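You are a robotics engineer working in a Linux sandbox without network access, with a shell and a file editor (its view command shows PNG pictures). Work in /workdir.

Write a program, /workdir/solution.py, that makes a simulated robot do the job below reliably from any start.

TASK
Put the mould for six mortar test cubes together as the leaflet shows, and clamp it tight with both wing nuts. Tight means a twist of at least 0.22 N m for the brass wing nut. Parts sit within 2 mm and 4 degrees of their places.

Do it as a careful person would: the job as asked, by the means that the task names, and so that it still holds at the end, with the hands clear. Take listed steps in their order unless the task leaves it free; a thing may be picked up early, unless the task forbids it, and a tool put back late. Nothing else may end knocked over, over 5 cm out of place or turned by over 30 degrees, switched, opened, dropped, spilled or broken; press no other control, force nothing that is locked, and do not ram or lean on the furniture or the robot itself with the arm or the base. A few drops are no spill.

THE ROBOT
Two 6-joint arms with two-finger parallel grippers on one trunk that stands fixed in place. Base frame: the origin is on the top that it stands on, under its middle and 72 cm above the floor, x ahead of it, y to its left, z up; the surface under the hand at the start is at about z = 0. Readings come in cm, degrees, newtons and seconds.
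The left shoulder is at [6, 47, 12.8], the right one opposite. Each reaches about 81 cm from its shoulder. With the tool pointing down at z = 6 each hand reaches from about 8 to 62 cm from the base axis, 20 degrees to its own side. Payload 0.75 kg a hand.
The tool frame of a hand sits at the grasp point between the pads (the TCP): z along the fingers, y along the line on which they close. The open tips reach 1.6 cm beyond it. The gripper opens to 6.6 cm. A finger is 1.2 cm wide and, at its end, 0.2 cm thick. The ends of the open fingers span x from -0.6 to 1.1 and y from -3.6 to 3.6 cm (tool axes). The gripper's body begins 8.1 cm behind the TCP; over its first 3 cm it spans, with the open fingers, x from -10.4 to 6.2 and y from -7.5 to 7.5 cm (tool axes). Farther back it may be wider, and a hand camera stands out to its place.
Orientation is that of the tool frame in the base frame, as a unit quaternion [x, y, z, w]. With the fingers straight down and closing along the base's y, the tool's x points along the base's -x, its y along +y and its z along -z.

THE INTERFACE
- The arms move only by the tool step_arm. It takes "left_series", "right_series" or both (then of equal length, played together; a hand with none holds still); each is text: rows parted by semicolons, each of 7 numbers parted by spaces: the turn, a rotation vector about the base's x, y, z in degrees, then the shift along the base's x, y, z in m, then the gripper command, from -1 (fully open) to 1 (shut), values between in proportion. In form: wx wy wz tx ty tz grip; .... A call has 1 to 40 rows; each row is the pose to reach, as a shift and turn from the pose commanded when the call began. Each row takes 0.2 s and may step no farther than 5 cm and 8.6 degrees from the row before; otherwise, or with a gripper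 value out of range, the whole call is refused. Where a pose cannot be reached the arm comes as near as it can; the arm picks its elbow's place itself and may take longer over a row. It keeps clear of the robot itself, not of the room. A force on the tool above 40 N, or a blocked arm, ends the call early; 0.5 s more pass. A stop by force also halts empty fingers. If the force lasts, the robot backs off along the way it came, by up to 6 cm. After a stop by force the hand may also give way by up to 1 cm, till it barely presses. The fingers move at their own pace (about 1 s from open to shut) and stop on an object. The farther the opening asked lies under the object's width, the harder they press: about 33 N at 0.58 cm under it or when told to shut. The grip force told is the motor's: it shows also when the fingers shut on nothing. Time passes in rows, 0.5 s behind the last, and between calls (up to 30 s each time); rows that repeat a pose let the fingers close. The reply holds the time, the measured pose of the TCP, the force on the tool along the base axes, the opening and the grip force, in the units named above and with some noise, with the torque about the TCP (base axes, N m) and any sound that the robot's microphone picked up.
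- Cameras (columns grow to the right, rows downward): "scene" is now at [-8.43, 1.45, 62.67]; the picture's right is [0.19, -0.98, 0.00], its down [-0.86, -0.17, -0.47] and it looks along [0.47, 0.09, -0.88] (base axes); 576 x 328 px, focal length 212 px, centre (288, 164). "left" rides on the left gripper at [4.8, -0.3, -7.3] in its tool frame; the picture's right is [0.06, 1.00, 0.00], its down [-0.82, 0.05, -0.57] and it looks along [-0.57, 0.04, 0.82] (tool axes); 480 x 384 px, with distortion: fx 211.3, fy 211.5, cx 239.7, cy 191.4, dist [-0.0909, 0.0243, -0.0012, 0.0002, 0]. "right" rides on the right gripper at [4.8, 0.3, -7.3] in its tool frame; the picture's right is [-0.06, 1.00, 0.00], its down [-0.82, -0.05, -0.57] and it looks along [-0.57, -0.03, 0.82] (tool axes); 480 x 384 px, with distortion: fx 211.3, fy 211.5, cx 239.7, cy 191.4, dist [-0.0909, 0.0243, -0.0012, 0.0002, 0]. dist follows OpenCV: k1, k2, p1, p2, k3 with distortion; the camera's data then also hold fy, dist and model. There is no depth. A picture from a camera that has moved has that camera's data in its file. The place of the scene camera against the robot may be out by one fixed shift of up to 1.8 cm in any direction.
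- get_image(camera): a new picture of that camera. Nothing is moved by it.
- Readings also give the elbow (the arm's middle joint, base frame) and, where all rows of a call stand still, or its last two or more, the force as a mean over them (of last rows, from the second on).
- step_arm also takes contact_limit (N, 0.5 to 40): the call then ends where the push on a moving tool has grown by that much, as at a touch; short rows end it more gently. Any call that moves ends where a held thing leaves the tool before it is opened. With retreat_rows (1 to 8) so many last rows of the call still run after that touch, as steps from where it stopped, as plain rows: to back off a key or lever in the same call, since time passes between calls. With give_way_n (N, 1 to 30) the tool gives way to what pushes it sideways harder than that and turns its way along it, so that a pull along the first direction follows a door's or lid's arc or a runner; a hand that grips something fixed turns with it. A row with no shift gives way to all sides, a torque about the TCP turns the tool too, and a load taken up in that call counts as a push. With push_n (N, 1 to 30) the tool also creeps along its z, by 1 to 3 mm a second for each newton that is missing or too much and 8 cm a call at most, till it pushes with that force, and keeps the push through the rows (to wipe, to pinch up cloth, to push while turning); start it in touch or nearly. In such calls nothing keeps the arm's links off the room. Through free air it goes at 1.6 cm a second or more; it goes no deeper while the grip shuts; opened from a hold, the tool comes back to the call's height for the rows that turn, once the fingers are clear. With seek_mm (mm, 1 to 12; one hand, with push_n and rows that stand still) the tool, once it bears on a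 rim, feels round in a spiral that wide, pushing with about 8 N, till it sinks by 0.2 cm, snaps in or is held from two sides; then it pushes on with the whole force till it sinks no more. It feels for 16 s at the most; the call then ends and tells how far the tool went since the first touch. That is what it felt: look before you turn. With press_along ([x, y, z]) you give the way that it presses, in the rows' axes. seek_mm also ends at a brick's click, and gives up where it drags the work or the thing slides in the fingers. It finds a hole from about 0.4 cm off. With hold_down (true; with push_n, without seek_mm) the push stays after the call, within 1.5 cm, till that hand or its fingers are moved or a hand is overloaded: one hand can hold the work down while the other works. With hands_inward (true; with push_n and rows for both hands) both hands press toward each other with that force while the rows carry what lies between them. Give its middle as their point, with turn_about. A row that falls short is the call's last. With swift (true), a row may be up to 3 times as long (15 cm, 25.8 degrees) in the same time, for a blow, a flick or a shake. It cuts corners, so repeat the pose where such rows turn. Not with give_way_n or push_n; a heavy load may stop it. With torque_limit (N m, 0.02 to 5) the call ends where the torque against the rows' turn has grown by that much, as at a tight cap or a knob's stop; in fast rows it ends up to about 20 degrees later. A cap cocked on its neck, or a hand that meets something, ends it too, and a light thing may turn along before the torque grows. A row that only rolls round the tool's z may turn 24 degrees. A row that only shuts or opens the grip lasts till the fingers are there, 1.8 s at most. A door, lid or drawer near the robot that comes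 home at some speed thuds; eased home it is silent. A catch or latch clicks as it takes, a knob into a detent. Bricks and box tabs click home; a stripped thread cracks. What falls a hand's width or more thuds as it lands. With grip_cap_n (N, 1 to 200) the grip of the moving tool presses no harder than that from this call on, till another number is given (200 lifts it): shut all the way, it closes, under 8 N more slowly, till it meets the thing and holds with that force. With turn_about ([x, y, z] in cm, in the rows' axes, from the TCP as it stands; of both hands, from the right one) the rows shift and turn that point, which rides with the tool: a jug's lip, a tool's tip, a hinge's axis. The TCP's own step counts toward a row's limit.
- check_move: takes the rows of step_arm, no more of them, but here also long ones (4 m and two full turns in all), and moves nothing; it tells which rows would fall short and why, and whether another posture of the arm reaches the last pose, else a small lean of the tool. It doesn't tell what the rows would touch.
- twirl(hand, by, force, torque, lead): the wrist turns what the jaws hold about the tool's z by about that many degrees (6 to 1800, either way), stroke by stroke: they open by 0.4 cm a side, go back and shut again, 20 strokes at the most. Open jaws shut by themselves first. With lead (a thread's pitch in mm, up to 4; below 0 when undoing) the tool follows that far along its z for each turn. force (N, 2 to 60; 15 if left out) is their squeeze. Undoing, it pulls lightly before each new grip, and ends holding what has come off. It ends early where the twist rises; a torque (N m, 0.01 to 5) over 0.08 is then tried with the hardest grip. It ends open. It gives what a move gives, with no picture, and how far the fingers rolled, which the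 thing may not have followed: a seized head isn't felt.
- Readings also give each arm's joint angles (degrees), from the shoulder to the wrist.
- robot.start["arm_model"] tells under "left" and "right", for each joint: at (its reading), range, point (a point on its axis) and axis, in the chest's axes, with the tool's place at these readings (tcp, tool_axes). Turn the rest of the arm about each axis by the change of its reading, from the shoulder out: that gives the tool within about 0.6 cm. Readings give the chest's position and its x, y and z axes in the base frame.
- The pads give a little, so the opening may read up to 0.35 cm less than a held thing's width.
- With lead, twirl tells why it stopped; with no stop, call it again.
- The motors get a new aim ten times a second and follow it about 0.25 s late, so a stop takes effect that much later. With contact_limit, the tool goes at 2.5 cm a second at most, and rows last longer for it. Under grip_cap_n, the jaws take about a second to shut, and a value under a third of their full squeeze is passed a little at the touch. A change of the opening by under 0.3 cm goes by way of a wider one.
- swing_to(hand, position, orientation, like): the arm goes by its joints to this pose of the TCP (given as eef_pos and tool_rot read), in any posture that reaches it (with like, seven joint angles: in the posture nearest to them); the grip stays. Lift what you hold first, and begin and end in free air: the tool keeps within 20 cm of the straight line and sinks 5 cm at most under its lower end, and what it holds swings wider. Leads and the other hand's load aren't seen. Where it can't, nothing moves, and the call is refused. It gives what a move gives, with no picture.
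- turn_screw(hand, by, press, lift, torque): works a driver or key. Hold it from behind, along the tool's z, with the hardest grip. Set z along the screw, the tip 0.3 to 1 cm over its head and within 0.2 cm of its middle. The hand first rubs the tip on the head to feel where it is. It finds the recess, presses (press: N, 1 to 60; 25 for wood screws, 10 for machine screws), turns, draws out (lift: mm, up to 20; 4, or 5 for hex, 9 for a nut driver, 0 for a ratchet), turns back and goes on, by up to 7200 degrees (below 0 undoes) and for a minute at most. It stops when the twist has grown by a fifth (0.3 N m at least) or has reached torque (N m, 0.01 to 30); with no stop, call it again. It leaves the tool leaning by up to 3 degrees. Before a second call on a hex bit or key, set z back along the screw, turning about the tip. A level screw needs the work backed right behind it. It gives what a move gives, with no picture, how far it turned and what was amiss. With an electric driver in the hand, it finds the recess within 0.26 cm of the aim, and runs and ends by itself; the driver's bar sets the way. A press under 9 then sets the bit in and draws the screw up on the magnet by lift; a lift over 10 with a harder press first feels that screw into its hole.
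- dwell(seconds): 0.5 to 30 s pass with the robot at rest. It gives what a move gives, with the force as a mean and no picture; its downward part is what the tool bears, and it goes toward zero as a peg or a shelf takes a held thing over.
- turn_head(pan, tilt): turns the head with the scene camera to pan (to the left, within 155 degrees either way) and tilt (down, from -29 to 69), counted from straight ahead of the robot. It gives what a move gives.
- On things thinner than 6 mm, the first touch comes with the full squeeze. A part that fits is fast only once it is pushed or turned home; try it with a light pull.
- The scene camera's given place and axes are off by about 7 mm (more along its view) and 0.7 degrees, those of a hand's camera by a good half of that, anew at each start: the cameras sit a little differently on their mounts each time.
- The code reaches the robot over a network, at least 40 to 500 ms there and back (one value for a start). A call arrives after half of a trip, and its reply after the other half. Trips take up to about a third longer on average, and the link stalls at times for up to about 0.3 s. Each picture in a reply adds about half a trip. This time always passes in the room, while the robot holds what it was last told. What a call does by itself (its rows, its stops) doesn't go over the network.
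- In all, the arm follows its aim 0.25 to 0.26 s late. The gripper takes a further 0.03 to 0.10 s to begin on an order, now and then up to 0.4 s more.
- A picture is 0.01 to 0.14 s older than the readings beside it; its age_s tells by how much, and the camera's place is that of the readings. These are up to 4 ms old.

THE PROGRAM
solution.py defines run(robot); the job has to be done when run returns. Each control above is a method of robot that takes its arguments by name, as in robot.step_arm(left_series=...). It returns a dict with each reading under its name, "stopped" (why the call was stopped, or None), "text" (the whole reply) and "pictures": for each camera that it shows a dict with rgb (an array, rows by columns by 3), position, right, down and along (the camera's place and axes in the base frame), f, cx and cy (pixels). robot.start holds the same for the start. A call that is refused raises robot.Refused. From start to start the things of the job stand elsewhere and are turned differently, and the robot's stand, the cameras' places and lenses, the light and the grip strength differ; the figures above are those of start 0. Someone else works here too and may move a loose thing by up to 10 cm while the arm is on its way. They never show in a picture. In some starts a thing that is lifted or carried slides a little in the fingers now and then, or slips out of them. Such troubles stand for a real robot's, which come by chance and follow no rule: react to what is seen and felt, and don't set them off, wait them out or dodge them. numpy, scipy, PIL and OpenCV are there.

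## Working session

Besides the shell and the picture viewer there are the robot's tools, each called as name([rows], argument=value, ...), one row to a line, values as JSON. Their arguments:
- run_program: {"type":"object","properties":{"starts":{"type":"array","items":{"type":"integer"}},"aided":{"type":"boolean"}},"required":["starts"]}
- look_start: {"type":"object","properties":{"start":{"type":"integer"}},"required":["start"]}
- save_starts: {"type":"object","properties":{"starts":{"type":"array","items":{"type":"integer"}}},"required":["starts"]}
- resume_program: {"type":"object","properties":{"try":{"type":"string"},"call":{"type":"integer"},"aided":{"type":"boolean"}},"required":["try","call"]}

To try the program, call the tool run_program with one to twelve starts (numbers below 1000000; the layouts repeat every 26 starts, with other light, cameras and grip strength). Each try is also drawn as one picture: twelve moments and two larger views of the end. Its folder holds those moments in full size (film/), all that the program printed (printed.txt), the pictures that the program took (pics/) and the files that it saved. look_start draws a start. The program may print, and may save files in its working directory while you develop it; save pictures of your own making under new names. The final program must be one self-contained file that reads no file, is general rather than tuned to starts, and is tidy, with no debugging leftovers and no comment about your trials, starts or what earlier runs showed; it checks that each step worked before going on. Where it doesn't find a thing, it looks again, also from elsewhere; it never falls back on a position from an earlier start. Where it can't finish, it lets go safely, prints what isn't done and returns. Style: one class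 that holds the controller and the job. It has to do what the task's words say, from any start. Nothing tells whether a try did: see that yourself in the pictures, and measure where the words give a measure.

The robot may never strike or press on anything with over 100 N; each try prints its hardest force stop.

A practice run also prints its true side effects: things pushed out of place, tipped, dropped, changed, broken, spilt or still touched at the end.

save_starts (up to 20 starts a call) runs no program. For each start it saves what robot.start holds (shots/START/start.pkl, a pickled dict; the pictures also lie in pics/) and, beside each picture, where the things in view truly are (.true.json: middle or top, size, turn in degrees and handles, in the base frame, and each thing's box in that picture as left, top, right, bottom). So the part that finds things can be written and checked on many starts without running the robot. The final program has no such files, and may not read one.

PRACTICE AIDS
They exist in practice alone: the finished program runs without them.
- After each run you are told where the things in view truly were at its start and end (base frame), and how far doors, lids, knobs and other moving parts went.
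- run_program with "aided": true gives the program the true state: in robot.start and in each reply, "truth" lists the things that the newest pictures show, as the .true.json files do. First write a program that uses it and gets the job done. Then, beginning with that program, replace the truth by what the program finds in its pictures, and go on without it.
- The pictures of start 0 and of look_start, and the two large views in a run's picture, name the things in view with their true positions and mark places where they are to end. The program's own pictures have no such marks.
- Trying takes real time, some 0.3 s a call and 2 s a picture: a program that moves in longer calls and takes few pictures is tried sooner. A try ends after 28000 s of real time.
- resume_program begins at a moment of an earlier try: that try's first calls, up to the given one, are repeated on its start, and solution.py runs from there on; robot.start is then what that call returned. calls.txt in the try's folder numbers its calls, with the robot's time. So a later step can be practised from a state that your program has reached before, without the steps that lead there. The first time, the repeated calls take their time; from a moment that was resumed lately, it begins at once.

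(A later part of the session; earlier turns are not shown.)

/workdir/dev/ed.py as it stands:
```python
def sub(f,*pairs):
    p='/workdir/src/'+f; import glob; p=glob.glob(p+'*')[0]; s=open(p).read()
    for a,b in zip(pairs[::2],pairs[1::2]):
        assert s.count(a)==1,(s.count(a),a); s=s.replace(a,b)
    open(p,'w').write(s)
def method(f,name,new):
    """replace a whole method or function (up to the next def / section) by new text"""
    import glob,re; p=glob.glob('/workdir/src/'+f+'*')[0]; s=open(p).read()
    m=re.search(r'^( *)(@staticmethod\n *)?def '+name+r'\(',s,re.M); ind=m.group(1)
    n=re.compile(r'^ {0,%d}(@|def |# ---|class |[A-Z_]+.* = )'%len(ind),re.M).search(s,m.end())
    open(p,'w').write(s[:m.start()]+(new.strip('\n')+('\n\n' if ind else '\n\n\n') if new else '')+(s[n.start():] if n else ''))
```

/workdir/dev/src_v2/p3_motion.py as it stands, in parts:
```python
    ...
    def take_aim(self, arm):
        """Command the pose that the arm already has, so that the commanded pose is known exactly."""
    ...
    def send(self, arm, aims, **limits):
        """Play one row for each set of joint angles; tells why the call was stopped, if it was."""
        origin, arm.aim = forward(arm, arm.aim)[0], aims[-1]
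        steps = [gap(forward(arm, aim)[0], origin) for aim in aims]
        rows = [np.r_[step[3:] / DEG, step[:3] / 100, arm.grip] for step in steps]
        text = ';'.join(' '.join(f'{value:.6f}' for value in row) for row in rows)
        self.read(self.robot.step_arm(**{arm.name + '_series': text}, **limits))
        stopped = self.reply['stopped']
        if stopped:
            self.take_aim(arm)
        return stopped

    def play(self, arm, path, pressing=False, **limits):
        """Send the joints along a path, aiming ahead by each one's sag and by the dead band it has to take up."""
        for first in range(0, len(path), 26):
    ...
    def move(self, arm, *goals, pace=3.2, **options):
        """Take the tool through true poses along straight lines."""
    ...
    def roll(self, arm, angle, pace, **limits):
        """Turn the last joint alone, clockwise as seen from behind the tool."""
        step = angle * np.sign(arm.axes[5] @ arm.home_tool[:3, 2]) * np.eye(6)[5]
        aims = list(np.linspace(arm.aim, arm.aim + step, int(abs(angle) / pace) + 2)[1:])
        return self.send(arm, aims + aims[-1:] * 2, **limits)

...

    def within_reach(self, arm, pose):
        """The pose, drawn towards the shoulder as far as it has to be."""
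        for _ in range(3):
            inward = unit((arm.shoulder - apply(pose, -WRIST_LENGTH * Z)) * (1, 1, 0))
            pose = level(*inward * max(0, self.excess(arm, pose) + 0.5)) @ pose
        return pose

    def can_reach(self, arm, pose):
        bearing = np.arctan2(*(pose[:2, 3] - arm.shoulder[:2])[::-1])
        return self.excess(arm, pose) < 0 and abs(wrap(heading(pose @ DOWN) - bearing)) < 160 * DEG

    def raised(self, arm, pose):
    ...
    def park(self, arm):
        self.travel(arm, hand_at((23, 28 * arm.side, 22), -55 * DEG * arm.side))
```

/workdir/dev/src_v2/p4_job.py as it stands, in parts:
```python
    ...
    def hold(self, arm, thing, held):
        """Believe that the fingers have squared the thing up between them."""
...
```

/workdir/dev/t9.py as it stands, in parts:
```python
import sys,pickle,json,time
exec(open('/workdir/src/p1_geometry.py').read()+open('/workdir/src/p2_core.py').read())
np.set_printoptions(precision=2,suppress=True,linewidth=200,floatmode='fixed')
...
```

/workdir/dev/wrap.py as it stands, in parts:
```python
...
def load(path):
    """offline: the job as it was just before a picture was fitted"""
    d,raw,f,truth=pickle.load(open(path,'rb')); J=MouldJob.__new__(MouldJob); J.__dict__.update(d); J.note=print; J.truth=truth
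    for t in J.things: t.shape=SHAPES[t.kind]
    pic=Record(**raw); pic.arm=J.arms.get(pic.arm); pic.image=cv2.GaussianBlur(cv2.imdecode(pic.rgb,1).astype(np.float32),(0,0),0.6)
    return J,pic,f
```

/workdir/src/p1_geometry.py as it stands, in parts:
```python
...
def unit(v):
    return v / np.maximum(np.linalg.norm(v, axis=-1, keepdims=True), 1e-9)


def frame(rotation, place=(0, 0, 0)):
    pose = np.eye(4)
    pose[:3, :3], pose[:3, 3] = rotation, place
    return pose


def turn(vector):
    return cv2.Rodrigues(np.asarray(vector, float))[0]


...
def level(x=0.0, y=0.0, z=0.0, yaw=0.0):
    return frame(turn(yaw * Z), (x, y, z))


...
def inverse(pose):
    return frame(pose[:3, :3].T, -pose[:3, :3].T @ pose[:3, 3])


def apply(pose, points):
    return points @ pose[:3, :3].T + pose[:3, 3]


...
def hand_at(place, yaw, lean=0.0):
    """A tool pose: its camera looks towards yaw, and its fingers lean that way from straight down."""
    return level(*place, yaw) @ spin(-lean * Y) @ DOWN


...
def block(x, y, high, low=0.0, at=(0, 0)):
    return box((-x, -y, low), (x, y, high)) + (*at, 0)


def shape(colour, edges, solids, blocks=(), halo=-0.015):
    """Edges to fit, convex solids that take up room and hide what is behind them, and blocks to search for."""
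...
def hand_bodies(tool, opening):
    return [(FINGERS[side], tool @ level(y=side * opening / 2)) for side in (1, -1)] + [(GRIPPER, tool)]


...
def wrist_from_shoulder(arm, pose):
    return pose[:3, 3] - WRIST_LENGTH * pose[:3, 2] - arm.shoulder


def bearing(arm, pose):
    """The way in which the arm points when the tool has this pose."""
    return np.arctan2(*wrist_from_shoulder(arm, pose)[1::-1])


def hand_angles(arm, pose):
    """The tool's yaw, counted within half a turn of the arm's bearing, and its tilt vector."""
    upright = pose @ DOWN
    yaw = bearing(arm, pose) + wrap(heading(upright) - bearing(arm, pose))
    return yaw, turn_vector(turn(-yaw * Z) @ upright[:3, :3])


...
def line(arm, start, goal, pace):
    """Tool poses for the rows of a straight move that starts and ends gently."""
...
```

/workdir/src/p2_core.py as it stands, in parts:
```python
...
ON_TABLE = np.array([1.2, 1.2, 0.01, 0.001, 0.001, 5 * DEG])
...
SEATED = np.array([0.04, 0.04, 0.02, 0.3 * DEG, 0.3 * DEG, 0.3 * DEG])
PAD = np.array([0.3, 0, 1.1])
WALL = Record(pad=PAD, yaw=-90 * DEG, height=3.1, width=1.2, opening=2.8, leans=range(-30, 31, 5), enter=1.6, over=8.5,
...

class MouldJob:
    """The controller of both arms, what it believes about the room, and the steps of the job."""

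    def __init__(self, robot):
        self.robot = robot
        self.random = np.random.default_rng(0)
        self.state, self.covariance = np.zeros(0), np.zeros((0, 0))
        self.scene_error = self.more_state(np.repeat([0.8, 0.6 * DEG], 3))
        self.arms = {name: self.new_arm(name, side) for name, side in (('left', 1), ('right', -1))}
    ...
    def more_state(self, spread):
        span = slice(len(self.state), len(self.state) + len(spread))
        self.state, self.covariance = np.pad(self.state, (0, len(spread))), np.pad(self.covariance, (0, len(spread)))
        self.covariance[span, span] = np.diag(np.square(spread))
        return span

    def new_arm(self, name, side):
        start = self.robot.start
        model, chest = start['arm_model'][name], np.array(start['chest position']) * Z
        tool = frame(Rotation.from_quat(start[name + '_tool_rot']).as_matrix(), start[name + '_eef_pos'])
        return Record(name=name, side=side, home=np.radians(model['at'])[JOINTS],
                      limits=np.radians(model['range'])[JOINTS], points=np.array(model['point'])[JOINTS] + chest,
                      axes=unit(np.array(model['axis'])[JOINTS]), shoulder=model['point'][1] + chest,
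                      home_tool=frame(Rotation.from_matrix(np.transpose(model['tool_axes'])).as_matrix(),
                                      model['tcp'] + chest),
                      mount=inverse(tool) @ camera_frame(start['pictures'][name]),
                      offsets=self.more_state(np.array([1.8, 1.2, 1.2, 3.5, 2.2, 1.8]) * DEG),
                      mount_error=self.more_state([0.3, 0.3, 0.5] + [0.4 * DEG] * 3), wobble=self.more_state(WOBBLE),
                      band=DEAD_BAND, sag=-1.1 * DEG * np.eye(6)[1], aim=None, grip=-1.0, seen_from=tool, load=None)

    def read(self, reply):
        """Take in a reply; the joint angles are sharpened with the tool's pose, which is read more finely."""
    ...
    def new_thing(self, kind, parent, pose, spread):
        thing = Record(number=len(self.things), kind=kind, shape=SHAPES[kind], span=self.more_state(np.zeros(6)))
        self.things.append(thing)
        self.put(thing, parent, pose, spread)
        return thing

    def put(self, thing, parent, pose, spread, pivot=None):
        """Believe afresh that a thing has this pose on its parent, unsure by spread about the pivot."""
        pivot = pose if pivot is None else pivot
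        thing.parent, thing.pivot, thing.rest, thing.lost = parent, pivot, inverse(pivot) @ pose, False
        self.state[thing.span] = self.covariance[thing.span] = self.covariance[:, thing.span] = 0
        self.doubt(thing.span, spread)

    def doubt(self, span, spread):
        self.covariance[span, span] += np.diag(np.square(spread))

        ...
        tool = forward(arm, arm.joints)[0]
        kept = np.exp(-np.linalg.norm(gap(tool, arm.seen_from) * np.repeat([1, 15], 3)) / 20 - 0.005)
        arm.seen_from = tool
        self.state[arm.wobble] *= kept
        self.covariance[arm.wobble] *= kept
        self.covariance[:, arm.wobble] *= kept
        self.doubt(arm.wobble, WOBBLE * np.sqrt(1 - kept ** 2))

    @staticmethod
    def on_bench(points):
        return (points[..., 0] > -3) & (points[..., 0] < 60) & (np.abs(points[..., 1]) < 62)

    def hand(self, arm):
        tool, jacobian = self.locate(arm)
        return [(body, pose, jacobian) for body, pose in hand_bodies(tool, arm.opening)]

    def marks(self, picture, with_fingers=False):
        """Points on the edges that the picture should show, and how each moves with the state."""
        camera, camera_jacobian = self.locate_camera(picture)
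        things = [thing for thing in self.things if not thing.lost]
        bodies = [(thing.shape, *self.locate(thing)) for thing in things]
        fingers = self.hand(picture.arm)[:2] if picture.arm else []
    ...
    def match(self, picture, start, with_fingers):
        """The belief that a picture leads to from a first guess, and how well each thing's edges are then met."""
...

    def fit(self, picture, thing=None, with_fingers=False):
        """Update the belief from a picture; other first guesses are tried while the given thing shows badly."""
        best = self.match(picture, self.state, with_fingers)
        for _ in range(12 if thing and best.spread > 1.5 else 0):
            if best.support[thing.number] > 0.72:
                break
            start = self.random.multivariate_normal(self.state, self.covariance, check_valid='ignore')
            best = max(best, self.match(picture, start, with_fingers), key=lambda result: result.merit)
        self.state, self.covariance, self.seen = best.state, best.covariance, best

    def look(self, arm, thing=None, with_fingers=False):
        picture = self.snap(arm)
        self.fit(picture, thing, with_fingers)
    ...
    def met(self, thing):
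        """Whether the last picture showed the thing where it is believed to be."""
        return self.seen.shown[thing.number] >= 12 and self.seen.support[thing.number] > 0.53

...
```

```bash
cd /workdir; cp -r src dev/src_v3pre; cat > /tmp/e1.py <<'E'
from ed import *
import re
p='/workdir/src/p2_core.py'; s=open(p).read()
a=s.index("PAD = np.array"); b=s.index("class MouldJob")
s=s[:a]+'''SLID = np.array([0.5, 0.06, 0.5, 1.5 * DEG, 10 * DEG, 1.2 * DEG])
ON_STUD = np.array([0.02, 0.02, 0.1, 0.3 * DEG, 0.3 * DEG, 6 * DEG])
NUT_FOOT, STROKE_END, TIGHT_NM = 7.0, 100 * DEG, 0.6
STOCK = {'plate': 1, 'rack': 1, 'middle wall': 1, 'outer wall': 2, 'yoke': 2, 'nut': 2}
PAD, WIDE_OPEN, STEEPEST = np.array([0.3, 0, 1.1]), 6.6, 56


def new_grip(pose, width, pad=PAD, cost=0.0):
    """A way to hold a thing: the tool's pose in the thing's frame."""
    return Record(pose=pose, width=width, opening=min(WIDE_OPEN, width + 1.6), pad=pad, cost=cost)


def handling(body, pinches, height, leans, pad=PAD, **rest):
    """How a kind of part is held: by a block of it, from above across the first of the pinches, or in any way.

    Over its seat the tool leans by steepest degrees at most; the part is brought to the height over, begins to
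    engage at enter and is let go at release; fingers opened to tamp push it on.  Its outline hardly changes in the
    turns rolls, and not at all upside down if it flips.  It comes upright when set down with one of the tilts.
    """
    middle, half = body.mean(0), np.ptp(body, axis=0) / 2
    usual = [new_grip(hand_at(height * Z, (half_turn - 90 * pinches[0][0]) * DEG, lean * DEG) @ level(*-pad),
                      2 * half @ pinches[0], pad) for lean in leans for half_turn in (0, 180)]
    long, other = half > 5, []
    for axis, sign, angle in product(pinches, (1, -1), range(0, 360, 15 if long.any() else 5)):
        ahead = turn(axis * angle * DEG) @ np.roll(axis, 1)
        place = middle - np.clip(4 * ahead, -1, 1) * (half - 1.15).clip(0) * ~long
        for offset in (0, 0.7, -0.7, 1.4, -1.4) if long.any() else (0,):
            pose = frame(np.c_[np.cross(sign * axis, ahead), sign * axis, ahead], place + offset * long)
            other.append(new_grip(pose @ level(*-PAD), 2 * half @ axis, cost=10 + 10 * abs(offset)))
    return Record(**{'usual': usual, 'other': other, 'height': height, 'flips': False, 'tilts': (0,), **rest})


WALL = handling(block(0.6, 9.5, 5), (X, Z), 3.1, range(-30, 31, 5), steepest=36, over=8.5, enter=1.6, release=-0.2,
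                tamp=0.0, rolls=(Y, 2), flips=True)
HANDLING = {
    'middle wall': WALL,
    'outer wall': WALL,
    'partition': handling(block(2.75, 0.3, 5), (X, Y, Z), 3.85, range(0, 46, 3), steepest=47, over=7.8, enter=5.0,
                          release=2.0, tamp=3.0, rolls=(Y, 4), flips=True),
    'yoke': handling(block(7.6, 1.2, 1.8, 0.8), (Y, Z), 1.35, range(0, 31, 5), steepest=36, over=3.6, enter=2.1,
                     release=0.2, tamp=1.4, rolls=(X, 4)),
    'nut': handling(block(2, 0.55, 2.04, 1.24), (X,), 1.7, range(0, 31, 5), 0.45 * Z, steepest=2, over=3.0, enter=1.3,
                    rolls=(X, 12), tilts=(0, 25, -25))}


'''+s[b:]
open(p,'w').write(s)
sub('p2',"pivot = pose if pivot is None else pivot","pivot = level(*pose[:3, 3]) if pivot is None else pivot",
"seen_from=tool, load=None)","seen_from=tool, load=None,\n                      hold=None)",
"""span=self.more_state(np.zeros(6)))""","""span=self.more_state(np.zeros(6)),
                       rested=None)""")
method('p2','fit','''
    def fit(self, picture, thing=None, with_fingers=False):
        """Update the belief from a picture; with a thing, from several first guesses and only if that is met."""
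        self.seen = self.match(picture, self.state, with_fingers)
        for _ in range(12 if thing and self.seen.spread > 1.5 else 0):
            if self.seen.support[thing.number] > 0.72:
                break
            start = self.random.multivariate_normal(self.state, self.covariance, check_valid='ignore')
            self.seen = max(self.seen, self.match(picture, start, with_fingers), key=lambda result: result.merit)
        if thing is None or self.met(thing):
            self.state, self.covariance = self.seen.state, self.seen.covariance
''')
sub('p2','''    def doubt(self, span, spread):''','''    def lose(self, thing):
        """Break off the present attempt, since a thing is not where it is believed to be."""
        self.put(thing, None, self.pose(thing), ON_TABLE)
        thing.lost = True
        for arm in self.arms.values():
            arm.load = None if arm.load is thing else arm.load
        raise LookupError(f'the {thing.kind} is not where it should be')

    def doubt(self, span, spread):''')
sub('p3','''            self.take_aim(arm)
        return stopped
''','''            self.take_aim(arm)
        if arm.load and (arm.opening < arm.hold.grip.width / 2 or 'left the tool' in (stopped or '')):
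            self.lose(arm.load)
        return stopped
''')
method('p3','excess','''
    @staticmethod
    def excess(arm, pose):
        """By how much the wrist would have to stretch beyond its reach."""
        return np.linalg.norm(wrist_from_shoulder(arm, pose)) - WRIST_REACH
''')
method('p3','within_reach','''
    def within_reach(self, arm, pose):
        """The pose, drawn towards the shoulder as far as it has to be."""
        for _ in range(3):
            inward = -unit(wrist_from_shoulder(arm, pose) * (1, 1, 0))
            pose = level(*inward * max(0, self.excess(arm, pose) + 0.5)) @ pose
        return pose
''')
method('p3','can_reach','''
    def can_reach(self, arm, pose):
        return self.excess(arm, pose) < 0 and abs(hand_angles(arm, pose)[0] - bearing(arm, pose)) < 160 * DEG
''')
method('p3','raised','''
    def raised(self, arm, *poses):
        """The first pose, lifted till the hand and its load pass over everything in all of them."""
        corners = [apply(pose, body.corners) for body, pose in hand_bodies(SAME, WIDE_OPEN)]
        if arm.load:
            corners.append(apply(inverse(self.pose(arm)) @ self.pose(arm.load), arm.load.shape.corners))
        lowest = min(apply(pose, np.vstack(corners))[:, 2].min() for pose in poses)
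        tallest = max([apply(pose, body.corners)[:, 2].max() for body, pose in self.standing()] + [STUD_TOP])
        return level(z=max(0, tallest + 1.8 - lowest)) @ poses[0]

    def standing(self, but=None):
        """The shapes and poses of the things that no hand holds."""
        return [(thing.shape, self.pose(thing)) for thing in self.things
                if thing is not but and not thing.lost and not hasattr(thing.parent, 'joints')]
''')
method('p3','way','') if 'def way' in open('/workdir/src/p3_motion.py').read() else None
method('p3','travel','''
    def way(self, arm, goal):
        """Poses that lead to a goal over the top of everything; large turns are made in the open."""
        start = self.pose(arm)
        stops = [self.within_reach(arm, self.raised(arm, pose)) for pose in (start, goal)]
        (yaw, tilt), (last_yaw, last_tilt) = hand_angles(arm, start), hand_angles(arm, goal)
        if np.hypot(last_yaw - yaw, np.linalg.norm(last_tilt - tilt)) > 60 * DEG:
            ends = [frame(stop[:3, :3], (25, 20 * arm.side, max(stop[2, 3] for stop in stops))) for stop in stops]
            place = self.raised(arm, *line(arm, *ends, 3))[:3, 3]
            stops[1:1] = [self.within_reach(arm, frame(end[:3, :3], place)) for end in ends]
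        path = [start]
        for stop in stops + [goal]:
            if np.abs(gap(stop, path[-1]) * np.repeat([1, 20], 3)).max() > 0.3:
                path.append(stop)
        return path[1:]

    def travel(self, arm, goal):
        """Go to a pose, with the other arm out of the way; after a stop, draw back and try once more."""
        other = self.other(arm)
        for _ in range(2):
            path = self.way(arm, goal)
            if any((stop[1, 3] - self.pose(other)[1, 3]) * arm.side < 16 for stop in path[1:] + [goal]):
                self.park(other)
            stopped = self.move(arm, *path)
            if not stopped:
                return
            self.move(arm, self.within_reach(arm, level(0, 2 * arm.side, 5) @ self.pose(arm)), pace=1.5)
        raise RuntimeError(f'the {arm.name} arm was stopped on its way: {stopped}')
''')
E
PYTHONPATH=dev python3 /tmp/e1.py; tail -22 src/p3_motion.py
```

```text
                path.append(stop)
        return path[1:]

    def travel(self, arm, goal):
        """Go to a pose, with the other arm out of the way; after a stop, draw back and try once more."""
        other = self.other(arm)
        for _ in range(2):
            path = self.way(arm, goal)
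            if any((stop[1, 3] - self.pose(other)[1, 3]) * arm.side < 16 for stop in path[1:] + [goal]):
                self.park(other)
            stopped = self.move(arm, *path)
            if not stopped:
                return
            self.move(arm, self.within_reach(arm, level(0, 2 * arm.side, 5) @ self.pose(arm)), pace=1.5)
        raise RuntimeError(f'the {arm.name} arm was stopped on its way: {stopped}')

    def other(self, arm):
        return self.right if arm is self.left else self.left

    def park(self, arm):
        self.travel(arm, hand_at((23, 28 * arm.side, 22), -55 * DEG * arm.side))
```

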